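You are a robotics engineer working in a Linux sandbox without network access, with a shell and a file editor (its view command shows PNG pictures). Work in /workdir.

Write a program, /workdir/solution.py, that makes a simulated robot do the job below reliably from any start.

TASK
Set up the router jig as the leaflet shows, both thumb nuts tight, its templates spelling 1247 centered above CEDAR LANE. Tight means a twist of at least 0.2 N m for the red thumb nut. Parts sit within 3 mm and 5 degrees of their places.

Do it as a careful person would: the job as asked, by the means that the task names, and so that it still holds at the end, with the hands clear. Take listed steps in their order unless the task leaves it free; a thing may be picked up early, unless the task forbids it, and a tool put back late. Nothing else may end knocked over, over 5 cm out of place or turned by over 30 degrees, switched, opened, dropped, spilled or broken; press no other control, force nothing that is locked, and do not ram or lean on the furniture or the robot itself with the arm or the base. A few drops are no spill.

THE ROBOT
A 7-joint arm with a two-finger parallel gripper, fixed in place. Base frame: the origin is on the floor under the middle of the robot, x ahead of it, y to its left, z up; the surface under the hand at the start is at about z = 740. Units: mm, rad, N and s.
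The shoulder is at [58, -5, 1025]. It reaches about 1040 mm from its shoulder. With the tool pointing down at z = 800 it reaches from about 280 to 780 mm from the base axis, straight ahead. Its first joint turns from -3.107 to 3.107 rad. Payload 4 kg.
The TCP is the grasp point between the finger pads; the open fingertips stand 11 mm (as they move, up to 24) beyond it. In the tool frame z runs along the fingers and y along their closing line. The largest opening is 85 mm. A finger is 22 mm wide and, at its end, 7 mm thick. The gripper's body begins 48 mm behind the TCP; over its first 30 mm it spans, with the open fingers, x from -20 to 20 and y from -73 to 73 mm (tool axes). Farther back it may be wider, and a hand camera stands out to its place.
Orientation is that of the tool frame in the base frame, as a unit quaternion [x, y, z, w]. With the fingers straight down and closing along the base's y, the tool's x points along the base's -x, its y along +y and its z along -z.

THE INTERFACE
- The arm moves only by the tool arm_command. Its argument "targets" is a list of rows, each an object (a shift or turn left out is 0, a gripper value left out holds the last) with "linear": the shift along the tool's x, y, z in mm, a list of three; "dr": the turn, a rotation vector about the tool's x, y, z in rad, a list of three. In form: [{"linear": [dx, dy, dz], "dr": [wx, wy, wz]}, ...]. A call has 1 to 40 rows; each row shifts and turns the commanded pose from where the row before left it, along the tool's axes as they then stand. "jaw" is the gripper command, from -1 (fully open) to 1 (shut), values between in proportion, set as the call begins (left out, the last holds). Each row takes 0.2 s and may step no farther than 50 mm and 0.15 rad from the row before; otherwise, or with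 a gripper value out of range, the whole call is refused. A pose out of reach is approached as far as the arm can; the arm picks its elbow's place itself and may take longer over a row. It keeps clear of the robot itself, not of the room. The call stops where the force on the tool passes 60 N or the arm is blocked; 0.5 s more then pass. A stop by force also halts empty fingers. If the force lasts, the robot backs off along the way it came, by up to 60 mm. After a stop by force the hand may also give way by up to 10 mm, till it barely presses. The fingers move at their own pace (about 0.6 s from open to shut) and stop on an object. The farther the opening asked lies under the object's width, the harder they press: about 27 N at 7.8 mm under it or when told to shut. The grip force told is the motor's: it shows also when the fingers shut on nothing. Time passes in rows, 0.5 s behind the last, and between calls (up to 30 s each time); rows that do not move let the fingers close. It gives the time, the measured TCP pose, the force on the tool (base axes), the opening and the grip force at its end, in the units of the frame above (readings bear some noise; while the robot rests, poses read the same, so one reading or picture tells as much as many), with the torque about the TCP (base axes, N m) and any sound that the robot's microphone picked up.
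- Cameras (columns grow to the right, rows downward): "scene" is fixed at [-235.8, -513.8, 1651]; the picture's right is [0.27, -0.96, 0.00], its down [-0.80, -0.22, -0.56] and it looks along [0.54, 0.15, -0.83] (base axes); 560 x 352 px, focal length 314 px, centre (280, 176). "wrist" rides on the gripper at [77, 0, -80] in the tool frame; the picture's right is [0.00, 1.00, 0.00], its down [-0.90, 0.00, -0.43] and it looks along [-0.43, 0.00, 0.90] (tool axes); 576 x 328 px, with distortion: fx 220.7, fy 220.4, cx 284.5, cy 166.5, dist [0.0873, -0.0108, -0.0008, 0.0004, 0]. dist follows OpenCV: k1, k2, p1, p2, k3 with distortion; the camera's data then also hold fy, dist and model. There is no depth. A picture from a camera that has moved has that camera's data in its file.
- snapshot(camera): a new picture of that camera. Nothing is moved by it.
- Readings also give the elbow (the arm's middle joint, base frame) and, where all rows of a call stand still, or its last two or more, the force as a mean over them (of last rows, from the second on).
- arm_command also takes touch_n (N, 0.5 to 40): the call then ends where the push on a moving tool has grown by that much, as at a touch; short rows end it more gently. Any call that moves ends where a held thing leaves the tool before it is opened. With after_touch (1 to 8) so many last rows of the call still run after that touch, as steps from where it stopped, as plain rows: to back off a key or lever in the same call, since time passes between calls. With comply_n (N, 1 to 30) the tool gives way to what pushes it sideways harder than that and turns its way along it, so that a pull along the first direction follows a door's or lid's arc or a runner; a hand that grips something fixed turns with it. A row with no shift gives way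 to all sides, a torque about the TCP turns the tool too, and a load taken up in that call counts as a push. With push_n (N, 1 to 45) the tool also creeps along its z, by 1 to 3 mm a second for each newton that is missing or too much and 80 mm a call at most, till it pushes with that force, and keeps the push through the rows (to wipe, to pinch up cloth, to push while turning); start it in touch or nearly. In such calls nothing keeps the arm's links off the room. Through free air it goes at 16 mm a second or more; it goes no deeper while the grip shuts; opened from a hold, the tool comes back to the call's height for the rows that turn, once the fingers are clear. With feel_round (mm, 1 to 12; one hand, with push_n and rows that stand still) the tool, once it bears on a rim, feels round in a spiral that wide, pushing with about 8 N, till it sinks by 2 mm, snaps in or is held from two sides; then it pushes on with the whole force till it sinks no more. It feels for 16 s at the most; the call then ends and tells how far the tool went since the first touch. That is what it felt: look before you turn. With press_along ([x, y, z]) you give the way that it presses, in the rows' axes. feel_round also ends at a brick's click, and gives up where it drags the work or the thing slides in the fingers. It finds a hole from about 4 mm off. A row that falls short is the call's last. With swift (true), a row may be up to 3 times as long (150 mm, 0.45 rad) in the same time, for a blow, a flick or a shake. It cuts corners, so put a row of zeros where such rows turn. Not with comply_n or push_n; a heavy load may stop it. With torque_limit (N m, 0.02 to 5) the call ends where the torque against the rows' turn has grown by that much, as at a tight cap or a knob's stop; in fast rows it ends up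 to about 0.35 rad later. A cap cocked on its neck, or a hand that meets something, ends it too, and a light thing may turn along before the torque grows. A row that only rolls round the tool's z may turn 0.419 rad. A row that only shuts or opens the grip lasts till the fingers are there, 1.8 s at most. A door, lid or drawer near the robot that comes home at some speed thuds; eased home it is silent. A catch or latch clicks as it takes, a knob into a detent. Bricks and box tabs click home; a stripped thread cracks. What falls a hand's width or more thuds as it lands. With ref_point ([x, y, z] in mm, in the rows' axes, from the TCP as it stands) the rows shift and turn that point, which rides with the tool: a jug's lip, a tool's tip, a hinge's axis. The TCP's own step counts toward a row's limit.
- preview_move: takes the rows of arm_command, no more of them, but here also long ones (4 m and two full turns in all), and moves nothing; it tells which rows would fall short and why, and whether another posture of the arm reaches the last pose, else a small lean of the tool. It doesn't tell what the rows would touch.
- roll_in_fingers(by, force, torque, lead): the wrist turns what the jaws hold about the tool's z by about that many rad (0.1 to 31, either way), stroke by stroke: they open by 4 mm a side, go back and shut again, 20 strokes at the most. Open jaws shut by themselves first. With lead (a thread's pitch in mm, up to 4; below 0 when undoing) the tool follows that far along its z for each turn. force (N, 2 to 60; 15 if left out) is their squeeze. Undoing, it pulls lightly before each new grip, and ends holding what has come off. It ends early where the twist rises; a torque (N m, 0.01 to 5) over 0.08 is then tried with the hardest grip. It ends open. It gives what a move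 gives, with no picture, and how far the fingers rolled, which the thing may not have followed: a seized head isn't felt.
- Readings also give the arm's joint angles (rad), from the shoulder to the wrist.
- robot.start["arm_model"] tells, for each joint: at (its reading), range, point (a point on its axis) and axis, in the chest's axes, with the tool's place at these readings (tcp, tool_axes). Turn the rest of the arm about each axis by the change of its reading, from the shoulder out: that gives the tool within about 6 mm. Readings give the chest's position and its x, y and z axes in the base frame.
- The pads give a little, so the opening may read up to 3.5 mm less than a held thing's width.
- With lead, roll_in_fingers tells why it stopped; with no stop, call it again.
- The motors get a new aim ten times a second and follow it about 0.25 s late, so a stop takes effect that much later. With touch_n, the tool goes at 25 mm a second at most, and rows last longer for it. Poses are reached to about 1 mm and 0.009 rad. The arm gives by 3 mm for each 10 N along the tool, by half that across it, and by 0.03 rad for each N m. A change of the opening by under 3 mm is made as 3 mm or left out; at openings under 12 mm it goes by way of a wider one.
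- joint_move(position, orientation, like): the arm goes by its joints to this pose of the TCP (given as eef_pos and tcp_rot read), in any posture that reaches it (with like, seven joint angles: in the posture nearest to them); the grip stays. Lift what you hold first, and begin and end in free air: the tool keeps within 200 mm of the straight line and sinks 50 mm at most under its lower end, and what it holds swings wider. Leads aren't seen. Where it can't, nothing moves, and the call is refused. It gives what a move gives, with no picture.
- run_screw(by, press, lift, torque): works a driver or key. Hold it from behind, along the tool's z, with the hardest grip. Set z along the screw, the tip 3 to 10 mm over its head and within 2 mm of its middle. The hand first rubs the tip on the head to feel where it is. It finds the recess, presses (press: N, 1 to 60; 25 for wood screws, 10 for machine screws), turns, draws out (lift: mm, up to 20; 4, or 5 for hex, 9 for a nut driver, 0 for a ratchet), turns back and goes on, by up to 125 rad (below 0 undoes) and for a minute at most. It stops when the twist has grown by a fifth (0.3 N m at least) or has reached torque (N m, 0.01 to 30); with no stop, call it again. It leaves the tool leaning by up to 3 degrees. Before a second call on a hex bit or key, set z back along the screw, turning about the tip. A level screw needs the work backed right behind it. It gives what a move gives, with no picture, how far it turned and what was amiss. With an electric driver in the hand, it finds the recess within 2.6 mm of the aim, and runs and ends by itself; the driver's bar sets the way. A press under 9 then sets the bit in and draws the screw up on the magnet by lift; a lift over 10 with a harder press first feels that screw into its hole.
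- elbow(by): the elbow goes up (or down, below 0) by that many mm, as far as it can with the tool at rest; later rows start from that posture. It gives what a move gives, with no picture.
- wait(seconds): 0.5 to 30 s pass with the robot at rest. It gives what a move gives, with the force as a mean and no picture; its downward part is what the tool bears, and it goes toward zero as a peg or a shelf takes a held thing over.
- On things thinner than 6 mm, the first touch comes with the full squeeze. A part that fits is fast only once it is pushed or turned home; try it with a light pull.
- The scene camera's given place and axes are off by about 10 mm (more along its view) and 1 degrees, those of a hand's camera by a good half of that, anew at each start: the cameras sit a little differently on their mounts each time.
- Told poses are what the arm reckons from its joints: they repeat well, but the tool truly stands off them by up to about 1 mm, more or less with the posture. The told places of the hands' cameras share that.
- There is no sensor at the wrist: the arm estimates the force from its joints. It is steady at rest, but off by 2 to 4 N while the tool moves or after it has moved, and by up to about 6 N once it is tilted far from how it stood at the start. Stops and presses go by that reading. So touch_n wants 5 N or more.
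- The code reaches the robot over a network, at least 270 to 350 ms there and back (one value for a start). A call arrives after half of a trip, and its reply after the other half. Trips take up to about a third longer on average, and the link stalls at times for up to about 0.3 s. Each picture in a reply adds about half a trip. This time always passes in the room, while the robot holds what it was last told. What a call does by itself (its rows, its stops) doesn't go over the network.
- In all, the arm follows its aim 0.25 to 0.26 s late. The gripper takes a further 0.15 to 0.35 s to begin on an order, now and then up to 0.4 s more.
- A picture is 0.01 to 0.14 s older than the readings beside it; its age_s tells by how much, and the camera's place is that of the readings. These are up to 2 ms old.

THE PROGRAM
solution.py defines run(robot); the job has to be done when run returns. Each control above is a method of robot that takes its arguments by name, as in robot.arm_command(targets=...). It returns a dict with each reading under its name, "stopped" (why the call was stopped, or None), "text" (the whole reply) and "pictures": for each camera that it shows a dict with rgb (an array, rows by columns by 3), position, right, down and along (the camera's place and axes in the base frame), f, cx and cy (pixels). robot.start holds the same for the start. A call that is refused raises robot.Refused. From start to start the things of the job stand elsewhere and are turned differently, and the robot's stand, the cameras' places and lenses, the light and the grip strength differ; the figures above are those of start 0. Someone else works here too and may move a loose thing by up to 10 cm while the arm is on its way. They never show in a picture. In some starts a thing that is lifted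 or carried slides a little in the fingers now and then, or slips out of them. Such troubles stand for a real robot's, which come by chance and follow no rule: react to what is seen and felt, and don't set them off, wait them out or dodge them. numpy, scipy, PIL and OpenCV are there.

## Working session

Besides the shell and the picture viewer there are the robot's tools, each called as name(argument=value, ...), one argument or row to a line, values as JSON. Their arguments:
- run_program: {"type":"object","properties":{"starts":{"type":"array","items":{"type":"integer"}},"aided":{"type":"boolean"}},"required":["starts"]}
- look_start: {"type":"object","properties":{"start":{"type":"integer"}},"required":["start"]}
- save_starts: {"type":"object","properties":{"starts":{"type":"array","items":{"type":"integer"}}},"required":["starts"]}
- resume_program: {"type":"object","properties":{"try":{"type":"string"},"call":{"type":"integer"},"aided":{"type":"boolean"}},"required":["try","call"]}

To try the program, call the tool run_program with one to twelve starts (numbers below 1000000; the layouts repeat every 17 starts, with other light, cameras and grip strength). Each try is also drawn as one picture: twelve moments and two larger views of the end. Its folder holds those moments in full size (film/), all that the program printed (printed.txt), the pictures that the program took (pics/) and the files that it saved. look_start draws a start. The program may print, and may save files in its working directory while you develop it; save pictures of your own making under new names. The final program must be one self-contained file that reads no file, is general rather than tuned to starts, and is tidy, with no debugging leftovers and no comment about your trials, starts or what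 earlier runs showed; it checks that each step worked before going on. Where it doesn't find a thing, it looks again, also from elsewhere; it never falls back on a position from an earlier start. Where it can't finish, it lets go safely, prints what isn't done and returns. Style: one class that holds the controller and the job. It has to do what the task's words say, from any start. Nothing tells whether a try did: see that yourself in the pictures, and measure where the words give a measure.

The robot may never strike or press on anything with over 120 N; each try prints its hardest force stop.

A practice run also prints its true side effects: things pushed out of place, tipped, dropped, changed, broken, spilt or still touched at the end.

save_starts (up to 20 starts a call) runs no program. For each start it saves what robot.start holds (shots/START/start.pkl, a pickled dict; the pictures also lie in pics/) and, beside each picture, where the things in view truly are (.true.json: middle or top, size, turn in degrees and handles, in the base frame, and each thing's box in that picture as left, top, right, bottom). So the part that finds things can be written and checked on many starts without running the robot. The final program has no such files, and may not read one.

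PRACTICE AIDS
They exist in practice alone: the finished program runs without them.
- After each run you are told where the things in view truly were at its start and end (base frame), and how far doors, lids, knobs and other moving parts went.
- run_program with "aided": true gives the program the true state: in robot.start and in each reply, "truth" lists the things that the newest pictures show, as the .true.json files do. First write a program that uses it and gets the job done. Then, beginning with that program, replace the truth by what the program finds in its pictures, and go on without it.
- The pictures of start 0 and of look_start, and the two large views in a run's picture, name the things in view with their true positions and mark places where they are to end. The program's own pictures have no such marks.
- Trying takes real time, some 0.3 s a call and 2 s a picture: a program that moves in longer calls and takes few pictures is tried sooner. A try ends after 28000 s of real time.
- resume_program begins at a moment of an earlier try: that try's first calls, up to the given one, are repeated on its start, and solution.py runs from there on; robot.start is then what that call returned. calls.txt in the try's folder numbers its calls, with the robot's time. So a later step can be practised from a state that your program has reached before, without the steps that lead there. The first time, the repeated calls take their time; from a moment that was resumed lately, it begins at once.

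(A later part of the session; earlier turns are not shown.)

```bash
cd /workdir; cat src/d_move.py
```

```text
    # -------------------------------------------------------------------------------------- moving

    def call(self, control, **arguments):
        """Use one of the robot's controls; gives why it stopped, if it did."""
        self.state = getattr(self.robot, control)(**arguments)
        return self.state["stopped"]

    def tool(self):
        return frame(self.state["eef_pos"], Rotation.from_quat(self.state["tcp_rot"]).as_matrix())

    def bearing(self, pose):
        """The direction in which a pose lies from the arm's first joint, and its distance."""
        offset = (pose[:3, 3] - self.chest - self.arm["point"][0])[:2]
        return np.arctan2(offset[1], offset[0]), norm(offset)

    def chain(self, angles):
        """The tool's pose at these joint angles, and how each joint moves it."""
        moved, axes, points = frame(self.chest), [], []
        for axis, point, angle in zip(np.array(self.arm["axis"]), self.arm["point"], angles - self.arm["at"]):
            axes.append(moved[:3, :3] @ axis)
            points.append(carry(moved, point))
            moved = moved @ frame(point, axis * angle) @ frame(np.negative(point))
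        tool = moved @ frame(self.arm["tcp"], squared_up(self.arm["tool_axes"]))
        return tool, np.c_[np.cross(axes, tool[:3, 3] - points), axes]

    def posture(self, pose):
        """The joint angles that reach a pose with the elbow up, and how far they stay from their limits."""
        bearing = self.bearing(pose)[0]
        angles = np.array([bearing, 0.6, 0, 1.5, 0, 1.0, wrap(yaw_of(pose) - bearing)])
        free, scale = [0, 1, 3, 4, 5, 6], np.array([1, 1, 1, 300, 300, 300.0])
        for _ in range(30):
            tool, slopes = self.chain(angles)
            miss, slopes = np.r_[pose[:3, 3] - tool[:3, 3], turn_of(pose @ inverse(tool))] * scale, slopes[free] * scale
            if norm(miss) < 0.5:
                angles[6] = wrap(angles[6])
                low, high = np.transpose(self.arm["range"])
                return angles, min(*(angles - low), *(high - angles), angles[3] - 0.16)
            step = np.linalg.solve(slopes @ slopes.T + 25 * np.eye(6), slopes @ miss)
            angles[free] += step * min(1, 0.5 / np.abs(step).max())
        return angles, -1.0

    def near_leaflet(self, pose):
        x, y, z = carry(inverse(self.jig) @ pose, hand_points(WIDE_OPEN)).T
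        return np.any((np.abs(x) < 260) & (y > 120 + 0.65 * (z + JIG_HEIGHT)))

    def overhang(self, pose, opening=WIDE_OPEN):
        """How far the hand reaches out past the ends of the bench."""
        return max(0.0, np.abs(carry(inverse(self.jig) @ pose, hand_points(opening))[:, 0]).max() - SPAN)

    def within_reach(self, pose):
        return not self.near_leaflet(pose) and self.posture(pose)[1] > 0.06

    def follow(self, poses, **options):
        """Move the tool through the poses, a row each; gives why it stopped, if it did."""
        for first in range(0, len(poses), 40):
            rows = []
            for pose in poses[first:first + 40]:
                step = inverse(self.aim) @ pose
                rows.append({"linear": step[:3, 3].tolist(), "dr": turn_of(step).tolist()})
                self.aim = frame(pose[:3, 3], squared_up(pose[:3, :3].T))
            stopped = self.call("arm_command", targets=rows, **options)
            if stopped or gap(self.aim, self.tool()) > 8:
                self.aim = self.tool()
                return stopped or "the arm fell short"
        return None

    def move(self, poses, **options):
        """Follow poses through free air."""
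        stopped = self.follow(poses, **options)
        if stopped:
            raise Failed(f"a move was stopped: {stopped}")

    def set_opening(self, opening):
        self.follow([self.aim], jaw=1 - 2 * opening / WIDE_OPEN)

    def clearance(self, pose, opening):
        """How far the hand and what it holds are above the height at which they pass over everything."""
        points = hand_points(round(opening))
        if self.held:
            points = np.vstack([points, corners_of(Record(kind=self.held.kind, pose=self.held.grip))])
        return carry(pose, points)[:, 2].min() - self.jig[2, 3] - CRUISE

    def inward(self, pose):
        """The way from a pose to the near edge of the bed, where the arm reaches well and nothing stands."""
        way = (carry(self.jig, (0, -100, 0)) - pose[:3, 3]) * (1, 1, 0)
        return way / max(norm(way), 100)

    def raised(self, pose, opening, clearance=0.0):
        """The pose lifted to that clearance, and drawn in as far as the arm needs to reach it."""
        lifted = nudged(pose, (0, 0, max(0.0, clearance - self.clearance(pose, opening))))
        drawn = (nudged(lifted, shift * self.inward(pose)) for shift in range(0, 150, 6))
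        return next((pose for pose in drawn if self.posture(pose)[1] > 0.03), lifted)

    def travel(self, goal, opening=None):
        """Go up, across and down to the goal; empty fingers take the given opening once they are up."""
        jaw = {"jaw": 1 - 2 * opening / WIDE_OPEN} if opening and abs(opening - self.state["width"]) > 2 else {}
        narrowest = min(self.state["width"], opening or WIDE_OPEN)
        start, end = self.raised(self.aim, narrowest), self.raised(goal, narrowest)
        turns = self.posture(end)[0] - self.state["joint angles"]
        across = between(start, end, 35)
        straight = (gap(start, end) < 300 and np.abs(turns[[0, 2, 4, 6]]).max() < 0.45
                    and not any(self.near_leaflet(pose) for pose in across[:-1]))
        first, last = (start, end) if straight else self.swing_ends(start, end, narrowest)
        up, down = route(self.aim, start, first), route(last, end, goal)
        if up and (jaw or not straight):
            self.move(up[:-1])
            up = []
        if straight:
            self.move(up + across + [end] * bool(down) + down[:-1], **jaw)
        else:
            self.go_by_joints(last)
            if down or jaw:
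                self.move(down[:-1] or [goal], **jaw)

    def swing_ends(self, start, end, opening):
        """Where a move by joints has to begin and end to pass leaflet and furniture and not to sag onto anything."""
        for back in (0, 40, 80, 130, 200):
            ends = [self.raised(nudged(pose, back * self.inward(pose)), opening) for pose in (start, end)]
            first = self.posture(ends[0])[0] if back else self.state["joint angles"]
            way = [self.chain(angles)[0] for angles in np.linspace(first, self.posture(ends[1])[0], 12)]
            if not any(self.near_leaflet(pose) or self.overhang(pose) for pose in way[1:-1]):
                break
        heights = [self.clearance(pose, opening) for pose in way]
        sag = (np.linspace(heights[0], heights[-1], 12) - heights).max()
        return [self.raised(pose, opening, sag) for pose in ends]

    def go_by_joints(self, goal):
        first, last = self.state["joint angles"], self.posture(goal)[0]
        try:
            stopped = self.call("joint_move", position=goal[:3, 3].tolist(), like=last.tolist(),
                                orientation=Rotation.from_matrix(goal[:3, :3]).as_quat().tolist())
        except self.robot.Refused:
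            way = np.linspace(first, last, int(np.abs(last - first).sum() / 0.05) + 3)[1:-1]
            stopped = self.follow([self.chain(angles)[0] for angles in way] + [goal])
        self.aim = self.tool() if stopped else goal
        if stopped:
            raise Failed(f"a move was stopped: {stopped}")

    def settle(self, goal, arm, tolerance):
        """Bring the tool to the goal so that points at that arm from it are within tolerance, as seen from above.

        The robot ends each move a little off and ignores very short ones, so it goes aside and comes anew.
        """
        turn_errors, shift_errors = [], []
        for _ in range(20):
            turn, shift = turn_of(self.tool() @ inverse(goal)), self.tool()[:3, 3] - goal[:3, 3]
            if abs(turn[2]) * arm > tolerance or norm(turn) > 0.012:
                turn_errors.append(turn_of(self.tool() @ inverse(self.aim)))
                turned = nudged(goal, turn=-np.sum(turn_errors, 0) / (len(turn_errors) + 2))
                aside = nudged(turned, turn=(0, 0, 0.025))
                self.move(between(self.aim, aside, 10) + [aside, turned])
            elif norm(shift[:2]) > tolerance or abs(shift[2]) > 1.5:
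                shift_errors.append(self.tool()[:3, 3] - self.aim[:3, 3])
                shifted = frame(goal[:3, 3] - np.sum(shift_errors, 0) / (len(shift_errors) + 2), self.aim[:3, :3])
                self.move([nudged(shifted, aside) for aside in ((4, 0, 2), (4, 0, 2), (0, 4, 2), (0, 4, 2), (0, 0, 0))])
            else:
                return

    # ------------------------------------------------------------------------------------- looking

    def snapshot(self):
        reply = self.robot.snapshot(camera="wrist")
        return self.view_of(reply["pictures"]["wrist"], self.state["width"])

    def look(self, point, height, heading, lean=0.2, back=0.0):
        """A view from that height over a point, or from as near as the arm gets.

        The camera is on the hand's side toward heading and stands back along that line; lean lifts it.
        """
        for shift, turn in product((0, 40, 80, 130, 200), (0, np.pi, np.pi / 2, -np.pi / 2)):
            turned = flat(yaw=heading + turn) @ FINGERS_DOWN @ frame(turn=(0, lean, 0))
            place = carry(flat(*point, heading + turn), (back, 0, height)) + shift * self.inward(frame(point))
            goal = frame(place - carry(turned, (self.mount @ self.mount_error)[:3, 3]), turned[:3, :3])
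            goal = nudged(goal, (0, 0, max(0.0, -self.clearance(goal, WIDE_OPEN))))
            if self.within_reach(goal) and not self.overhang(goal):
                self.travel(goal, WIDE_OPEN)
                return self.snapshot()
        raise Failed("a place to look from is out of reach")

    def look_over(self, x, y, z, height, heading, **options):
        """The same, for a point and heading in the jig's frame."""
        return self.look(carry(self.jig, (x, y, z)), height, yaw_of(self.jig) + heading, **options)

    def note(self, views, *levels):
        """Bring the list of loose parts up to date with the views."""
        def plain(point):
            return any(self.in_sight(view, point + [(8, 8, 0), (8, -8, 0), (-8, 8, 0), (-8, -8, 0)]).all()
                       and norm((point - self.eye(view)[:3, 3])[:2]) < 0.8 * (self.eye(view)[2, 3] - point[2])
                       for view in views)

        found = [part for part in self.find_parts(views, levels or (self.table + 20, self.table + 55))
                 if not any(self.alike(part, other) and part.sign == other.sign for other in self.placed)]
        parts = found + [old for old in self.loose if not any(self.alike(old, part) for part in found)
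                         and (on_edge(old.pose) or not all(plain(hole) for hole in holes_of(old)))]
        self.loose = [part for k, part in enumerate(parts)
                      if self.count(parts[:k] + self.placed, [part.kind]) < STOCK.get(part.kind, np.inf)]

    def look_twice(self, part, height, turn=0.0):
        """Views from over the two halves of a rail, or from over either side of a smaller part."""
        if part.kind in RAILS:
            half, turn = np.array([110, 45 * on_edge(part.pose), 0]), turn + np.pi / 2
            points = carry(flat(*part.pose[:3, 3], yaw_of(part.pose)), [-half, half])
        else:
            points = carry(flat(*part.pose[:3, 3], self.bearing(part.pose)[0]), [(0, -45, 0), (0, 45, 0)])
        heading = yaw_of(self.aim) + wrap(2 * (yaw_of(part.pose) + turn - yaw_of(self.aim))) / 2
        return [self.look(point, height, heading, back=15)
                for point in sorted(points, key=lambda point: norm(point - self.aim[:3, 3]))]

    def look_around(self, part):
        """See where a part has got to."""
        self.lost.add(part.sign)
        views = self.look_twice(part, FAR)
        self.note(views)
        if part.kind in RAILS and self.count(self.loose + self.placed, [part.kind]) < STOCK[part.kind]:
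            self.loose += self.find_fallen_rail(part, views)

    def find_jig(self):
        """Find the bed, first where the scene camera shows it and then all around."""
        scene = self.set_balance(self.view_of(self.robot.snapshot(camera="scene")["pictures"]["scene"]))
        around = [flat(yaw=turn) @ flat(450, 0, TABLE_Z + JIG_HEIGHT, -np.pi / 2) for turn in (0, -.8, -1.6, .8, 1.6)]
        for guess in [self.find_bed(scene)[1]] + around:
            for _ in range(2):
                self.jig = guess
                match, guess = self.find_bed(self.set_balance(self.look_over(0, 0, 0, FAR + 40, np.pi / 2)))
                if match < 0.5:
                    break
                if gap(guess, self.jig) < 100:
                    self.jig = guess
                    return
        raise Failed("the jig is nowhere to be seen")

    def sight_bed(self, rise=0):
        """The bed's rough pose, from above it, and close views of its two ends."""
        overview = self.look_over(0, 0, rise, FAR + 40, np.pi / 2)
        rough = max((self.fit("bed", guess, [overview], (12, 8, 5, 3, 2), LEVEL)
                     for guess in (self.jig, self.find_bed(overview)[1])), key=lambda fitted: fitted.match).pose
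        return rough, [self.look(carry(rough, (x, 0, rise)), NEAR, yaw_of(rough) + heading)
                       for x, heading in ((POST_X, np.pi), (-POST_X, np.pi), (-POST_X, 0), (POST_X, 0))]

    def check_jig(self):
        """See whether the bed has slid; if so, the parts on it have gone along."""
        fitted = self.fit("bed", *self.sight_bed(), spread=LEVEL)
        slide, ends = fitted.pose @ inverse(self.jig), carry(self.jig, [(-POST_X, 0, 0), (POST_X, 0, 0)])
        if fitted.sure and norm((carry(slide, ends) - ends)[:, :2]).max() > 0.7:
            self.jig = fitted.pose
            for part in self.placed:
                part.pose = slide @ part.pose
        self.jig_in_doubt = False

    def survey(self, rise):
        """Find the jig, calibrate the hand camera over the templates, and list the loose parts.

        All views are taken rise higher than usual.
        """
        self.mount_error, self.calibrated, self.table = np.eye(4), False, TABLE_Z
        self.find_jig()
        views, wide = [], []
        for side in (-1, 1):
            out, x, z = np.pi * (side < 0), side * 365, rise - 20
            wide += [self.look_over(side * far, y, z, FAR, out) for far, y in ((190, -150), (340, -80), (470, -20))]
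            views += [wide[-2], self.look_over(x, -65, z, 230, np.pi / 2 - side * 0.6, lean=0.6, back=-40),
                      self.look_over(x, -65, z, NEAR, np.pi / 2, lean=-0.1, back=50),
                      self.look_over(side * 335, -65, z, 190, out + np.pi)]
        marks = self.calibrate(views)
        self.jig, ends = self.sight_bed(rise)
        self.refine_mount(marks + [Record(kind="bed", pose=self.jig, views=ends)], (5, 3, 2), (2, 1.5), (1.5,))
        fitted = self.fit("bed", self.jig, ends, spread=LEVEL)
        if fitted.score < 0.6:
            raise Failed("the bed is not where it seemed to be")
        self.jig = fitted.pose
        self.note(wide + views[1:4] + views[5:], self.table + 21)
```

```bash
cd /workdir; cat src/c_vision.py
```

```text
    # ------------------------------------------------------------------------------------ pictures

    def view_of(self, picture, opening=None):
        """A picture with its lens and pose; one from the hand also knows the tool's pose and opening."""
        told = frame(picture["position"], squared_up([picture[k] for k in ("right", "down", "along")]))
        lens = (picture["f"], picture.get("fy", picture["f"]), picture["cx"], picture["cy"])
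        image = cv2.GaussianBlur(np.minimum(np.asarray(picture["rgb"], np.float32) * self.balance, 255), (0, 0), 0.5)
        tool = None if opening is None else told @ inverse(self.mount)
        return Record(image=image, lens=lens, dist=picture.get("dist", np.zeros(5)), told=told, tool=tool,
                      opening=opening, stray=np.eye(4))

    def set_balance(self, view):
        """Take the commonest colour in a view, that of the bench, as grey from now on."""
        pixels = cv2.blur(view.image, (5, 5))[::4, ::4].reshape(-1, 3)
        hues = np.log(pixels[(pixels.min(1) > 20) & (pixels.max(1) < 245)])
        hues -= hues.mean(1, keepdims=True)
        cast = np.zeros(3)
        for scale in np.geomspace(0.2, 0.04, 12):
            cast = np.average(hues, 0, np.exp(-0.5 * (norm(hues - cast) / scale) ** 2))
        balance = self.balance * np.exp(-cast)
        balance = np.float32(balance / balance.min())
        view.image, self.balance = np.minimum(view.image * balance / self.balance, 255), balance
        return view

    def eye(self, view):
        return view.told if view.tool is None else view.told @ self.mount_error @ view.stray

    def project(self, view, points, eye=None):
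        local = carry(inverse(self.eye(view) if eye is None else eye), points)
        x, y = np.moveaxis(np.clip(local[..., :2] / np.maximum(local[..., 2:], 1e-3), -1.6, 1.6), -1, 0)
        k1, k2, p1, p2, k3 = view.dist
        fx, fy, cx, cy = view.lens
        r = x * x + y * y
        gain = 1 + r * (k1 + r * (k2 + r * k3))
        return np.stack([fx * (x * gain + 2 * p1 * x * y + p2 * (r + 2 * x * x)) + cx,
                         fy * (y * gain + p1 * (r + 2 * y * y) + 2 * p2 * x * y) + cy], -1)

    def in_sight(self, view, points):
        """Which points lie in the picture and are not hidden by the hand."""
        pixels = self.project(view, points)
        seen = np.all((pixels > 2) & (pixels < np.array(view.image.shape[1::-1]) - 3), -1)
        if view.tool is not None:
            eye = (self.mount @ self.mount_error)[:3, 3]
            rays = (carry(inverse(view.tool), points) - eye + 1e-9).astype(np.float32)
            slack = 0.0 if self.calibrated else 8.0
            for low, high in hand_boxes(view.opening):
                a, b = (low - slack - eye) / rays, (high + slack - eye) / rays
                enter, leave = np.minimum(a, b).max(-1), np.maximum(a, b).min(-1)
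                seen &= (enter > leave) | (enter > 1) | (leave < 0)
        return seen

    @staticmethod
    def sample(view, pixels):
        where = pixels.astype(np.float32).reshape(-1, pixels.shape[-2], 2)
        colours = cv2.remap(view.image, where, None, cv2.INTER_CUBIC, borderMode=cv2.BORDER_REPLICATE)
        return np.maximum(colours, 0).reshape(*pixels.shape[:-1], 3)

    def colours(self, view, points):
        """The colours that the view shows at a grid of points, and which of them are in sight."""
        return self.sample(view, self.project(view, points)), self.in_sight(view, points)

    # ------------------------------------------------------------------------------- fitting edges

    def match_edges(self, kind, pose, view, reach):
        """Find a thing's edges within reach pixels of where the pose puts them.

        Gives each edge's offset in pixels, how far to trust it, and how a small twist of the thing or of
        the camera would move it.
        """
        def pixel(local):
            return self.project(view, carry(pose, local))

        form, to_eye = SHAPES[kind], inverse(self.eye(view)) @ pose
        edges = edges_in_view(kind, inverse(to_eye)[:3, 3], pose)
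        for margin in (-1.5, 1.5):
            edges = edges[self.in_sight(view, carry(pose, edges[:, :3] + margin * edges[:, 3:6]))]
        if not len(edges):
            return np.zeros((0, 15))
        points, normals, sort = edges[:, :3], edges[:, 3:6], edges[:, 6]
        centres = pixel(points)
        slopes = np.stack([pixel(points + 0.01 * axis) - centres for axis in np.eye(3)], -1) / 0.01
        along = np.einsum("nij,nj->ni", slopes, np.cross((0, 0, 1.0), normals))
        along /= np.maximum(norm(along), 1e-9)[:, None]
        across = along[:, ::-1] * (1, -1)
        across *= np.sign(np.einsum("ni,nij,nj->n", across, slopes, normals))[:, None]
        gains = np.einsum("ni,nij->nj", across, slopes)

        # Where the wall below a rim shows, the top stands out by being brighter; a sliver of wall blurs the edge.
        wall = np.where((sort == RIM) & (points[:, 2] == 0), -gains[:, 2] * form.thick, 0)
        peg_tint = form.tint if on_edge(pose) and kind in RAILS else np.array(form.peg_tint)
        tint = np.select([(sort == PEG)[:, None, None], ((sort == HOLE) | (wall > 3))[:, None, None]],
                         [peg_tint, form.wall_tint], form.tint)
        steps = np.arange(-reach - 1, reach + 1.01, 0.25)
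        line = centres[:, None] + across[:, None] * steps[:, None]
        width = np.where(sort == RIM, 1.2, 0.4)[:, None, None] * along[:, None]
        profile = sum(self.sample(view, line + k * width) for k in (-1, 0, 1)) / 3
        fall = np.einsum("nsc,nkc->nsk", profile[:, :-4] - profile[:, 4:], tint).max(-1)
        steps = steps[2:-2]
        peaks = (fall[:, 1:-1] >= fall[:, :-2]) & (fall[:, 1:-1] > fall[:, 2:])
        merit = np.where(peaks, fall[:, 1:-1], 0) * np.exp(-0.5 * (steps[1:-1] / reach) ** 2)
        best, each = merit.argmax(1) + 1, np.arange(len(points))
        before, top, after = (fall[each, best + k] for k in (-1, 0, 1))
        offset = steps[best] + 0.125 * (before - after) / np.minimum(before - 2 * top + after, -1e-6)
        strength = np.where(merit.max(1) > 1.0, top, 0.0)
        trust = strength ** 2 / (strength ** 2 + 36) * np.select([sort == HOLE, wall > 3, wall > 0.4], [20, 2, .2], 5)
        seen_gains = gains @ to_eye[:3, :3].T
        return np.c_[np.where(strength > 0, offset, 9.0), trust, sort, gains, np.cross(points, gains),
                     -seen_gains, -np.cross(carry(to_eye, points), seen_gains)]

    def fit(self, kind, pose, views, reaches=(5, 3, 2, 1.5), spread=(20, 20, 5, .3, .3, .5)):
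        """Fit a thing to its edges in the views; spread is how far each of its six freedoms may be off.

        Each sort of edge may also seem swollen or shrunk. Gives the pose, the share of each sort of edge
        that agrees with it, as a score the share of the outline in the worst view, and the last linear system.
        """
        start, stiffness = pose, 1 / np.square([*spread, .3, .3, .3])
        for reach in reaches:
            matches = [self.match_edges(kind, pose, view, reach) for view in views]
            found = np.vstack(matches)
            if len(found) < 12:
                return Record(pose=pose, shares=np.zeros(3), score=0.0, sure=False, match=0.0)
            offset, trust, sorts = found[:, 0], found[:, 1], found[:, 2:3] == (RIM, HOLE, PEG)
            slopes = np.c_[found[:, 3:9], sorts]
            gone = inverse(start) @ pose
            gone, step = np.r_[gone[:3, 3], turn_of(gone), 0, 0, 0], np.zeros(9)
            for scale in np.geomspace(reach, max(0.35, reach / 6), 6):
                weight = trust / (1 + ((offset - slopes @ step) / scale) ** 2) ** 2
                system = (slopes.T * weight) @ slopes + np.diag(stiffness)
                step = np.linalg.solve(system, (slopes.T * weight) @ offset - stiffness * gone)
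            pose = pose @ frame(step[:3], step[3:6])
        rest = offset - slopes @ step
        agree, outline = np.abs(rest) < 0.7, sorts[:, RIM if SHAPES[kind].faces else PEG]
        sources = np.repeat(np.arange(len(views)), [len(match) for match in matches])
        outlines = [outline & (sources == k) for k in range(len(views))]
        scores = [agree[some].mean() for some in outlines if some.sum() > 9]
        shares, score = agree @ sorts.astype(float) / np.maximum(sorts.sum(0), 1), min(scores, default=0.0)
        return Record(pose=pose, shares=shares, score=score, sure=score > 0.45 or shares[HOLE] > 0.75,
                      match=np.mean(np.exp(-2 * rest ** 2)), rest=rest, weight=weight, slopes=slopes,
                      camera_slopes=found[:, 9:], system=system, sources=sources)

    def fit_nut(self, middle, views):
        """Fit a nut that stands, leans or lies on its rim."""
        lies = [(0, 0), *product((np.pi / 4, np.pi / 2), np.arange(8) * np.pi / 4)]
        fits = [self.fit("thumb nut", flat(*middle, yaw) @ frame(turn=(0, tilt, 0)) @ flat(z=THICK / 2), views,
                         (10, 6, 4, 3, 2, 1.5), (20, 20, 10, .2, .2, .01)) for tilt, yaw in lies]
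        return max(fits, key=lambda fitted: fitted.match + 0.05 * fitted.pose[2, 2])

    def on_its_head(self, pose, views):
        """Whether a nut that seems to stand shows a collar, which is lit otherwise than the shoulder round it."""
        rings = carry(pose, [ring((0, 0), radius, 24)[0] for radius in (5.7, 10.3)])
        light = np.log([self.colours(view, rings)[0].sum(-1) + 10 for view in views])
        return pose[2, 2] > 0.85 and np.abs(light[:, 0] - light[:, 1]).mean() > 0.2

    def measure(self, kind, pose, views):
        """Fit a part that lies by itself; it is taken to lie level unless a slope fits clearly better."""
        reaches, even, margin = (8, 6, 4, 3, 2, 1.5), flat(*pose[:3, 3], yaw_of(pose)), 0.05
        if kind == "thumb nut":
            rough = self.fit_nut(carry(pose, (0, 0, -THICK / 2)), views)
            margin += 0.15 * (pose[2, 3] > self.jig[2, 3] + STUD_TOP)  # a stud in its hole is misleading
        else:
            starts = [(pose, .2)] + [(even @ roll, .0003) for roll in ROLLS]
            rough = max((self.fit(kind, start, views, reaches, (20, 20, 10, free, .2, .3)) for start, free in starts),
                        key=lambda fitted: fitted.match)
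        pose, level = levelled(kind, rough.pose)
        sloped = self.fit(kind, pose, views, (2, 1.5), (5, 5, 5, *np.where(level[::-1], .0003, .1), .1))
        even = self.fit(kind, even, views, reaches, (20, 20, 10, .0003, .0003, .3))
        fitted = sloped if sloped.match > even.match + margin else even
        if kind == "thumb nut" and self.on_its_head(fitted.pose, views):
            fitted.pose = fitted.pose @ frame((0, 0, -NUT_HEIGHT), (np.pi, 0, 0))
        return fitted

    # ------------------------------------------------------------------------------- finding parts

    def plan_view(self, view, height, pixel=1.0):
        """The level plane at that height as the view shows it: its points, colours and what is in sight."""
        eye = self.eye(view)
        above = eye[2, 3] - height
        middle = eye[:2, 3] + eye[:2, 2] * 0.5 * above
        span = np.arange(-1.25 * above, 1.25 * above, pixel)
        points = grid(middle[0] + span, middle[1] + span, height)
        seen = self.in_sight(view, points[::3, ::3]).astype(np.uint8)
        seen = cv2.erode(np.kron(seen, np.ones((3, 3), np.uint8))[:len(span), :len(span)], np.ones((5, 5)))
        return Record(points=points, image=self.sample(view, self.project(view, points)), seen=seen > 0)

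    @staticmethod
    def find_holes(kind, plan, least):
        """Round dark spots that may be holes in such a part."""
        smooth, radius = cv2.GaussianBlur(plan.image, (0, 0), 0.8), SHAPES[kind].bore
        light = lightness(kind, smooth) + 6
        shifts = np.round(ring((0, 0), radius + 1.7, 8)[0][:, :2]).astype(int)
        around = np.sort([np.roll(light, shift, (0, 1)) for shift in shifts], 0)[1]
        depth = np.where(plan.seen, 1 - cv2.GaussianBlur(light, (0, 0), radius / 2.5) / around, 0)
        rows, columns = np.nonzero((depth > least) & (depth == cv2.dilate(depth, np.ones((7, 7)))))
        colours = np.median([smooth[(rows + r) % len(light), (columns + c) % len(light)] for r, c in shifts], 0)
        return plan.points[rows, columns][has_colour(kind, colours.reshape(-1, 3))]

    @staticmethod
    def hole_pairs(spots, kind, slack):
        """The level poses that put a part's two end holes on two of the spots."""
        first, last = np.array(SHAPES[kind].holes, float)[[0, -1]]
        gaps = norm(spots[:, None] - spots[None])
        own = np.arctan2(*(last - first)[::-1])
        return [flat(*(spots[i] + spots[j]) / 2, np.arctan2(*(spots[j] - spots[i])[1::-1]) - own)
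                for i, j in np.argwhere(np.triu(np.abs(gaps - norm(last - first)) < slack))]

    def colour_share(self, kind, pose, views):
        """How much of a line along a part's top has the part's colour in the views."""
        reach = SHAPES[kind].size[0] / 2 - 3
        line = carry(pose, grid(np.linspace(-reach, reach, 40), [16.0 * (kind in TEMPLATES)]))
        right = np.concatenate([has_colour(kind, colours[seen]) for colours, seen in
                                (self.colours(view, line) for view in views)])
        return right.sum() / max(len(right), 1)

    def signs_of(self, kind):
        if kind == "back":
            return [sign for sign in GLYPHS if sign in self.lost]
        return [sign for sign in GLYPHS if sign.isdigit() == (kind == "digit")]

    def read_glyph(self, kind, pose, view):
        """The sign on a template: how well it matches, the sign, and the template's upright pose."""
        colours, seen = self.colours(view, carry(pose, FACE_POINTS * (-1 if kind == "back" else 1, 1, 1)))
        if seen.mean() < 0.7:
            return 0.0, None, pose
        light = lightness(kind, colours)
        face = (light / (cv2.blur(cv2.dilate(light, np.ones((13, 13))), (13, 13)) + 1))[seen]
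        face = (face - face.mean()) / (face.std() + 1e-6)
        readings = [(float(np.mean(face * (model[seen] - model[seen].mean())) / model[seen].std()), sign, pose @ turn)
                    for sign in self.signs_of(kind)
                    for model, turn in ((FACES[sign], np.eye(4)), (FACES[sign][::-1, ::-1], HALF_TURN))]
        return max(readings, key=lambda reading: reading[0])

    def find_templates(self, view, plan):
        found = []
        for kind in filter(self.signs_of, TEMPLATES):
            guesses = [self.read_glyph(kind, pose, view)
                       for pose in self.hole_pairs(self.find_holes(kind, plan, 0.15), kind, 8)]
            for (match, _, guess), tilt in product(sorted(guesses, key=lambda guess: -guess[0]), (0, .35, -.35)):
                if match > 0.3 + abs(tilt) / 2 and all(norm(guess[:2, 3] - other.pose[:2, 3]) > 25 for other in found):
                    fitted = self.fit(kind, guess @ frame(turn=(0, tilt, 0)), [view], (4, 4, 3, 2, 1.5),
                                      (20, 20, 12, .3, .3, .5))
                    match, sign, pose = self.read_glyph(kind, fitted.pose, view)
                    if match > 0.75 and fitted.score > 0.4:
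                        found.append(Record(kind=kind, sign=sign, pose=pose, score=match, view=view))
        return found

    def find_strips(self, kinds, views, plans):
        """The rails or clamp bars in the views, found by their end holes and tried by their edges."""
        form, spots = SHAPES[kinds[0]], []
        for view, plan in zip(views, plans):
            spots += [Record(place=place, view=view, off=norm(place - self.eye(view)[:3, 3]))
                      for place in self.find_holes(kinds[0], plan, 0.3)]
        spots = [spot for spot in spots if not any(other.off < spot.off and other.view is not spot.view
                                                   and norm(other.place - spot.place) < 6 for other in spots)]
        found, reach = [], form.holes[-1][0]
        for guess in self.hole_pairs(np.reshape([spot.place for spot in spots], (-1, 3)), kinds[0], reach / 6):
            ends = [min(spots, key=lambda spot: norm(spot.place - end)).view
                    for end in carry(guess, [(-reach, 0, 0), (reach, 0, 0)])]
            ends = ends[:1] if ends[0] is ends[1] else ends
            if self.colour_share(kinds[0], guess, ends) < 0.8:
                continue
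            for kind in kinds:
                fitted = self.fit(kind, guess, ends, (5, 4, 3, 2, 1.5), (20, 20, 20, .1, .15, .5))
                if kind == "clamp bar" and fitted.shares[HOLE] > 0.6:
                    fitted = self.measure(kind, fitted.pose, ends)
                least = (.5, .65, .4) if kind in RAILS else (.7, .85, 0)
                if np.all(np.r_[fitted.score, fitted.shares[HOLE:]] >= least):
                    found.append(Record(kind=kind, sign=None, pose=fitted.pose, score=fitted.shares.sum()))
        return found

    def pin_rows(self, view, near):
        """The likeliest rows of pins in a view that lie about as the pose does; their spacing tells their height."""
        plan, way, eye = self.plan_view(view, self.jig[2, 3]), near[:2, 0], self.eye(view)[:3, 3]
        smooth = cv2.GaussianBlur(plan.image, (0, 0), 1.0)
        before, after = (smooth - np.roll(smooth, np.round(side * way[::-1]).astype(int), (0, 1)) for side in (-6, 6))
        speck = np.sqrt(np.maximum(before * after, 0).sum(-1)) * plan.seen
        spots = np.argwhere((speck > 6) & (speck == cv2.dilate(speck, np.ones((9, 9)))))[:, ::-1]
        steps = (spots[None] - spots[:, None]) / 4
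        i, k = np.nonzero((np.abs(norm(steps) / PIN_PITCH - 1) < 0.17) & (steps @ way > 0.93 * norm(steps)))
        counts = np.add.outer(np.arange(-5, 1), np.arange(19) / 2)[..., None]
        rows = (spots[i, None, None] + counts * steps[i, k, None, None]).reshape(-1, 19, 2)
        x, y = np.clip(rows + 0.5, 0, len(speck) - 1).astype(int).T
        strength, poses = np.log(cv2.dilate(speck, np.ones((5, 5)))[y, x] + 3), []
        for row in rows[np.argsort(-np.tanh(strength[::2] - np.median(strength[1::2], 0)).mean(0))[:300]]:
            middle, step = plan.points[0, 0] + (*row[9], 0), row[2] - row[0]
            pose = flat(*eye + (middle - eye) * PIN_PITCH / norm(step), np.arctan2(step[1], step[0]))
            if norm((inverse(near) @ pose)[:2, 3] / (100, 200)) < 1:
                poses += [pose] * all(norm((inverse(other) @ pose)[1:3, 3] / (1, 3)) > 6 for other in poses)
        return poses[:5]

    def find_fallen_rail(self, part, views):
        """Near where a rail was, the best find of one that has rolled but shows a row of pins; as a list."""
        def best(starts):
            return max((self.fit(part.kind, start, views, (4, 3, 2, 1.5), (10, 10, 10, .3, .1, .1))
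                        for start in starts), key=lambda fitted: fitted.match)

        found = []
        for row in (row for view in views for row in self.pin_rows(view, part.pose)):
            rough = best(row @ frame(turn=(roll, 0, 0)) @ flat(0, -y, -PIN_HEIGHT / 2)
                         for roll, y in product(np.arange(-4, 5) * 0.45, set(SHAPES[part.kind].pegs[:, 1])))
            fitted = best(rough.pose @ flat(count * PIN_PITCH) for count in range(-2, 3))
            rail = Record(kind=part.kind, sign=None, pose=fitted.pose, score=fitted.match)
            resting = corners_of(rail)[:, 2].min() < self.jig[2, 3] + DOWEL_TOP
            if rail.score > 0.45 and resting and gap(rail.pose, part.pose) > 4:
                found += [rail] * (not any(self.alike(rail, other) for other in self.loose + self.placed))
        return sorted(found, key=lambda rail: -rail.score)[:1]

    def find_nuts(self, view, plan):
        mask = np.uint8(has_colour("thumb nut", plan.image) & plan.seen)
        _, _, boxes, middles = cv2.connectedComponentsWithStats(cv2.morphologyEx(mask, cv2.MORPH_OPEN, np.ones((5, 5))))
        found = []
        for box, middle in zip(boxes[1:], middles[1:]):
            if 250 < box[4] < 1500:
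                fitted = self.fit_nut(plan.points[0, 0] + (*middle, 0), [view])
                if fitted.score > 0.6:
                    found.append(Record(kind="thumb nut", sign=None, pose=fitted.pose, score=fitted.match))
        return found

    def find_parts(self, views, levels):
        """The parts in the views whose tops lie near one of the levels, the best find for each."""
        found, kept = [], []
        for level in levels:
            plans = [self.plan_view(view, level) for view in views]
            if self.count(self.placed, RAILS) < 3:
                found += self.find_strips(RAILS, views, plans)
            for view, plan in zip(views, plans):
                found += self.find_templates(view, plan) + self.find_nuts(view, plan)
                found += self.find_strips(("clamp bar",), [view], [plan])
        for part in sorted(found, key=lambda part: -part.score):
            if 5 < part.pose[2, 3] - self.table < 90 and not any(self.alike(part, other) for other in kept):
                kept.append(Record(kind=part.kind, sign=part.sign, pose=levelled(part.kind, part.pose)[0]))
        return kept

    @staticmethod
    def alike(part, other):
        """Whether two finds may be of one thing."""
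        kin = any(part.kind in kinds and other.kind in kinds for kinds in (RAILS, TEMPLATES, [part.kind]))
        offset, depth = carry(inverse(other.pose), part.pose[:3, 3]), 8 if part.kind in RAILS else 30
        return kin and np.all(np.abs(offset) < (*np.divide(SHAPES[other.kind].size, 2) + 2, depth))

    @staticmethod
    def count(parts, kinds):
        return sum(part.kind in kinds for part in parts)

    def find_bed(self, view):
        """The bed's rough pose and how well it matches: a broad board of light wood on a green base."""
        span = np.arange(-1000, 1000, 5.0)
        colours, seen = self.colours(view, grid(span, span, TABLE_Z + JIG_HEIGHT))
        red, green, blue = np.moveaxis(colours * seen[..., None], -1, 0)
        wood = np.clip((red - blue) / np.median(view.image) - 0.2, 0, 0.3) / 0.3 * (green > 0.55 * red)
        base = np.clip((green - red) / (green + red + 10) - 0.04, 0, 0.06) / 0.06
        near = np.hypot(*np.meshgrid(span, span)) < 850
        best = (-1.0, None)
        for yaw in np.radians(np.arange(0, 180, 3)):
            x, y = np.abs(np.moveaxis(carry(flat(yaw=-yaw), grid(span[148:253], span[148:253])), -1, 0))[:2]
            board, beside = (x < 222) & (y < 70), (x < 240) & (y < 105) & ((x > 228) | (y > 80))
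            board, beside = (np.float32(mask / mask.sum()) for mask in (board, beside))
            match = (cv2.filter2D(wood, -1, board - beside) + cv2.filter2D(base, -1, beside)) * near
            row, column = np.unravel_index(match.argmax(), match.shape)
            if match[row, column] > best[0]:
                best = (match[row, column], flat(span[column], span[row], TABLE_Z + JIG_HEIGHT, yaw))
        match, pose = best
        return match, pose if pose[:2, 1] @ pose[:2, 3] > 0 else pose @ HALF_TURN

    # --------------------------------------------------------------------- calibrating the camera

    def calibrate(self, views):
        """Find how the hand camera truly sits, from templates that are seen from several sides."""
        groups = []
        for view in views:
            for part in self.find_templates(view, self.plan_view(view, self.table + MAT_HEIGHT + THICK)):
                group = next((g for g in groups if g[0].sign == part.sign and gap(g[0].pose, part.pose) < 55), None)
                groups.append([part]) if group is None else group.append(part)
        groups = [group for group in groups if len(group) > 2]
        if len(groups) < 4:
            raise Failed("too few templates are in sight to calibrate the camera")
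        in_camera = [[(part.view.told, carry(inverse(self.eye(part.view)), holes_of(part))) for part in group]
                     for group in groups]

        def scatter(error):
            mount_error = frame(error[:3], error[3:] / 200)
            places = [np.array([carry(told @ mount_error, holes) for told, holes in finds]) for finds in in_camera]
            return np.concatenate([(place - np.median(place, 0)).ravel() for place in places] + [error / 30])

        error = least_squares(scatter, np.zeros(6), loss="soft_l1").x
        firsts = [inverse(self.eye(group[0].view)) @ group[0].pose for group in groups]
        self.mount_error, self.calibrated = frame(error[:3], error[3:] / 200), True
        marks = [Record(kind=group[0].kind, pose=self.eye(group[0].view) @ first,
                        views=[part.view for part in group]) for group, first in zip(groups, firsts)]
        self.refine_mount(marks, (6, 4, 3), (3, 2), (2, 1.5))
        self.table = np.median([mark.pose[2, 3] for mark in marks]) - MAT_HEIGHT - THICK
        return marks

    def refine_mount(self, marks, *rounds):
        """Fit the camera's mount and the marks' poses to all their edges at once.

        Each view may also stray a little by itself, as the arm never stands just where it reckons.
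        """
        views = list({id(view): view for mark in marks for view in mark.views}.values())
        stiffness = 1 / np.square([10, 10, 10, .05, .05, .05] + [.2, .2, .2, .0006, .0006, .0006] * len(views))
        for reaches in rounds:
            strays = np.ravel([np.zeros(6)] + [np.r_[view.stray[:3, 3], turn_of(view.stray)] for view in views])
            system, pull = np.diag(stiffness), -stiffness * strays
            fits = [self.fit(mark.kind, mark.pose, mark.views, reaches) for mark in marks]
            for mark, fitted in zip(marks, fits):
                mark.pose = fitted.pose
                if fitted.score > 0.3:
                    shares = np.array([[True] + [view is other for other in views] for view in mark.views])
                    slopes = (shares[fitted.sources, :, None] * fitted.camera_slopes[:, None]).reshape(-1, len(pull))
                    shared = (slopes.T * fitted.weight) @ fitted.slopes
                    system += (slopes.T * fitted.weight) @ slopes - shared @ np.linalg.solve(fitted.system, shared.T)
                    pull += (slopes.T * fitted.weight) @ fitted.rest
            steps = [frame(step[:3], step[3:]) for step in np.linalg.solve(system, pull).reshape(-1, 6)]
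            self.mount_error = self.mount_error @ steps[0]
            for view, step in zip(views, steps[1:]):
                view.stray = view.stray @ step
        if np.median([fitted.shares[HOLE] for fitted in fits]) < 0.75:
            raise Failed("the views do not agree on how the camera sits")
```

```bash
cd /workdir; cat harness.py | head -120; cat sv.py; cat lv.sh; cat stress4.py
```

```text
"""dev only: logging / recording / checkpoints round the job"""
import pickle,time,os,traceback,copy,gzip
import numpy as np
import job
from job import *
np.set_printoptions(precision=2,suppress=True,linewidth=200)
def tilt_of(pose): return np.arccos(np.clip(pose[2, 2], -1, 1))
def ps(p): return '(%.2f %.2f %.2f y%.2f t%.2f)'%(*p[:3,3],np.degrees(yaw_of(p)),np.degrees(tilt_of(p)))
class Rec:
    def __init__(s,robot,log,record=True):
        s.robot=robot; s.start=robot.start; s.Refused=robot.Refused; s.n=0; s.log=log; s.f=open('rec.pkl','wb') if record else None
        if s.f: pickle.dump(('start',{},robot.start),s.f)
    def __getattr__(s,name):
        def f(**k):
            r=getattr(s.robot,name)(**k); s.n+=1
            if s.f: pickle.dump((name,k,r),s.f); s.f.flush()
            o={a:b for a,b in k.items() if a not in('targets','like','orientation','position')}
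            if name=='snapshot': s.log('  #%d snap'%s.n)
            else:
                s.log('  #%d %.0fs %s%s %s -> %s F%s T%s w%.1f q3 %.2f q7 %.2f %s'%(s.n,r['time_s'],name,'[%d]'%len(k['targets']) if 'targets' in k else '',{a:(round(b,2) if isinstance(b,float) else b) for a,b in o.items()} or '',r['eef_pos'],r['contact_force'],r['torque'],r['width'],r['joint angles'][2],r['joint angles'][6],
                  ''))
                if name not in('arm_command','joint_move') or r['stopped'] or 'push_n' in k or 'sound' in r['text']: s.log('     TEXT',' | '.join(l for l in r['text'].split('\n') if l.split(':')[0] not in KNOWN).replace('; the commanded pose now lies on the row\'s line, as far along as the tool got','').replace('the force on the tool changed by as much as was asked','TOUCH'))
            return r
        return f
KNOWN={"joints allow a turn about the tool's z of",'text','time_s','eef_pos','tcp_rot','contact_force','torque','width','finger_force','joint angles','elbow','chest position','chest axes','pictures','truth'}
class Replay:
    class Refused(Exception): pass
    class End(BaseException): pass
    def __init__(s,run):
        s.f=open(run+'/rec.pkl','rb'); s.start=pickle.load(s.f)[2]
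    def __getattr__(s,name):
        def f(**k):
            try: n,kk,r=pickle.load(s.f)
            except EOFError: raise Replay.End('eof')
            if n!=name: raise Replay.End('diverged %s %s'%(n,name))
            return r
        return f
def records(run):
    f=open(run+'/rec.pkl','rb'); out=[]
    while True:
        try: out.append(pickle.load(f))
        except EOFError: return out
def short(x):
    if isinstance(x,np.ndarray) and x.shape==(4,4): return ps(x)
    if isinstance(x,Record):
        d=vars(x)
        if 'image' in d: return 'view'
        return '<'+' '.join('%s'%short(d[k]) if k in('kind','sign','pose') else '%s=%s'%(k,short(d[k])) for k in ('kind','sign','pose','score','shares','swell','hold','opening','depth','cost','target') if d.get(k) is not None)+'>'
    if isinstance(x,(list,tuple)): return '['+', '.join(short(y) for y in x)+']'
    if isinstance(x,(float,np.floating)): return '%.2f'%x
    return str(x)
class Dev(RouterJigJob):
    depth=0; quiet=0
    def __init__(s,robot,record=True,out='log.txt'):
        s.out=open(out,'w'); s.t0=time.time(); super().__init__(Rec(robot,s.log,record))
    def log(s,*a): print(' '*s.depth+' '.join(map(str,a)),file=s.out,flush=True)
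    def checkpoint(s,tag):
        if getattr(s,'nock',0): return
        d={k:v for k,v in vars(s).items() if k not in('robot','out','t0','state','marks','depth','lastm','troubles')}
        pickle.dump(d,open('ck_%d.pkl'%s.robot.n,'wb')); s.log('CHECKPOINT',s.robot.n,tag,'real %.0fs'%(time.time()-s.t0),'cpu %.0fs'%time.process_time())
    @classmethod
    def resume(cls,robot,run,n):
        s=cls.__new__(cls); s.lost=set(); s.out=open('log.txt','w'); s.t0=time.time(); vars(s).update(pickle.load(open('/workdir/runs/%s/ck_%d.pkl'%(run,n),'rb')))
        s.robot=Rec(robot,s.log); s.troubles=(Failed,robot.Refused); s.robot.n=n; s.state=robot.start; return s
def trace(name,args=True,quiet=False,ck=False,extra=None):
    if not hasattr(RouterJigJob,name): return
    def f(s,*a,**k):
        if ck: s.checkpoint(name+' '+short(a[:2]))
        show=not s.quiet
        if show and name!='fit': s.log('>',name,short(a) if args else '')
        s.depth+=1; s.quiet+=quiet
        try: r=getattr(RouterJigJob,name)(s,*a,**k)
        except Failed as e:
            s.log('FAILED in',name,':',e); raise
        finally: s.depth-=1; s.quiet-=quiet
        if name=='measure': s.lastm=r
        if show and (r is not None or extra): s.log('<',name,a[0] if name=='fit' else '',short(r) if r is not None else '',extra(s) if extra else '')
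        return r
    setattr(Dev,name,f)
mnt=lambda s:'mount %s %s table %.2f'%(s.mount_error[:3,3],np.degrees(turn_of(s.mount_error)),s.table)
for n in ('survey','install','check_all','insert','turn_nut','recover'): trace(n,ck=True)
for n in ('find_jig','approach','find','look_around','plan','pick','release','lower','feel_round','fit','find_bed','set_aside','line_up','draw_in','stand_clear','turn_over'): trace(n)
trace('check_grip',extra=lambda s:'grip '+rpy(FINGERS_DOWN@s.held.grip)+' in jig '+rpy(inverse(s.jig)@s.tool()@s.held.grip))
trace('measure',args=False,quiet=True)
trace('locate',extra=lambda s:' '.join(rpy(inverse(s.jig)@s.lastm.pose).split()))
trace('settle',extra=lambda s:ps(s.tool()))
trace('note',args=False,quiet=True,extra=lambda s:' '.join('%s(%.0f,%.0f,%.0f,t%.0f)'%(p.sign or p.kind[:2],*(inverse(s.jig)@p.pose)[:3,3],np.degrees(tilt_of(p.pose))) for p in s.loose)); trace('calibrate',args=False,quiet=True,extra=mnt); trace('refine_mount',args=False,quiet=True,extra=mnt)
def offline(run,n):
    """job object at checkpoint n with all views of the run (by call number)"""
    R=records('/workdir/runs/'+run); j=RouterJigJob.__new__(RouterJigJob); vars(j).update(pickle.load(open('/workdir/runs/%s/ck_%d.pkl'%(run,n),'rb')))
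    j.__dict__.setdefault('balance',np.ones(3,np.float32))
    first=int(open('/workdir/runs/%s/log.txt'%run).read().split('#')[1].split()[0])-1
    V={}; st=R[0][2]
    for i,(name,k,r) in enumerate(R):
        if name=='snapshot':
            if 'wrist' in r['pictures']: V[i+first]=j.view_of(r['pictures']['wrist'],st['width'])
        else: st=r
    j.state=st
    return j,V
def rpy(p):
    a=Rotation.from_matrix(p[:3,:3]).as_euler('ZYX',degrees=True); return '(%.2f %.2f %.2f yaw %.2f pitch %.2f roll %.2f)'%(*p[:3,3],*a)

def replay(run):
    """rerun the code on the recorded replies, writing checkpoints into the run's folder"""
    os.chdir('/workdir/runs/'+run); j=Dev(Replay('.'),record=False,out='/tmp/replay.txt')
    try: j.work()
    except (Replay.End,Exception) as e: print('ended',repr(e))
    os.chdir('/workdir')
trace('check_jig',extra=lambda s:'jig '+rpy(s.jig))
trace('find_fallen_rail',args=False,quiet=True)
"""sv.py run:call ... : the first wrist pictures at or after these calls"""
import sys
from show import *
from harness import records
import glob
ims=[];C={}
for a in sys.argv[2:]:
    run,n=a.split(':'); run=glob.glob('runs/%s_start%s'%tuple(run.split('_')))[0]; n=int(n)
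    if run not in C: C[run]=(records(run),int(open(run+'/log.txt').read().split('#')[1].split()[0])-1)
    R,first=C[run]
    while R[n-first][0]!='snapshot': n+=1
    im=np.ascontiguousarray(np.array(R[n-first][2]['pictures']['wrist']['rgb'])[:,:,::-1]); im=(255*(im/255)**0.75).astype(np.uint8)
    cv2.putText(im,'%s %d'%(run[14:],n),(5,22),0,0.7,(0,255,255),2); ims.append(im)
sheet(ims,int(sys.argv[1]),'v/a.png')
#!/bin/sh
# lv.sh RUN FROM TO [width]: log between two call numbers, terse
awk -v a=$2 -v b=$3 '/^ *#[0-9]+ /{c=substr($1,2)+0} c>=a && c<=b' /workdir/runs/$1/log.txt | sed -E "s/^ *//; s/shares=/s/; s/ target=.*//; s/ q3 .*//; s/ T\[[^]]*\]//; s/arm_command/ac/; s/; the commanded pose is now the measured one//; s/'//g" | grep -v -E "^(< note|> note|> measure|< measure|> locate|#[0-9]+ snap|> settle|< settle|> find|> plan|> pick|> approach|> line_up|> check_grip|> insert|> install|CHECKPOINT|> lower|> release|> turn_nut|FAILED in (update|locate|approach|line_up|check_grip))" | cut -c1-${4:-150}
"""dev only: lets each nut fall four times on the way; the nuts are not turned"""
from stress import *
class Nuts(Dev):
    def steps(s): return [x for x in RouterJigJob.steps() if not x.sign]
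    def check_all(s,steps): pass
    def screw_on(s,step):
        s.rng=np.random.default_rng(int(abs(s.jig[0,3]*1000+s.jig[1,3]*77+step.place[0,3]))%100000)
        s.left=4
        while True:
            try: nut=s.bring(step,THREAD_LENGTH+SLACK); break
            except Failed as e:
                if 'on purpose' not in str(e): raise
        s.log('NUTDONE',rpy(inverse(s.jig)@nut.pose)); return nut
    def look_over(s,*a,**k):
        s.looks=getattr(s,'looks',0)+1
        if s.looks>70: raise Failed('enough')
        return super().look_over(*a,**k)
    def pick(s,*a):
        s.looks=35; return super().pick(*a)
    def line_up(s,target,entry):
        if s.held.kind=='thumb nut' and s.left>0:
            s.left-=1; w=s.held.way.width
            goal=target@flat(z=entry+5)@inverse(s.held.grip); r=s.rng.random()
            a,b=s.raised(s.aim,w),s.raised(goal,w); v=np.zeros(3)
            if r<0.1: mid=b
            elif r<0.45: mid=nudged(s.aim,(0,0,s.rng.uniform(.4,1)*(a[2,3]-s.aim[2,3]))); v=np.array((0,0,s.rng.uniform(5,18)))
            else:
                u=s.rng.uniform(0,1)
                q=s.posture(a)[0]*(1-u)+s.posture(b)[0]*u; mid=s.raised(s.chain(q)[0],w)
                v=(s.chain(q+0.01*(s.posture(b)[0]-s.posture(a)[0]))[0]-s.chain(q)[0])[:3,3]*(1,1,0); v=v/max(norm(v),1e-6)*s.rng.uniform(0,30)
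                if not(s.within_reach(nudged(mid,-2*v)) and s.within_reach(nudged(mid,2*v))): v*=0
            if v[2]: s.follow(between(s.aim,mid)); mid=nudged(mid,2*v)
            else: s.travel(nudged(mid,-2*v))
            s.checkpoint('drop')
            s.follow([nudged(mid,k*v) for k in (-1,0,1,2)],jaw=1-2*(w+4)/85); s.set_opening(0)
            s.log('DROP',s.held.kind,s.held.sign,rpy(inverse(s.jig)@mid@s.held.grip),'v %.0f'%(5*norm(v)))
            raise Failed('dropped on purpose')
        super().line_up(target,entry)
```

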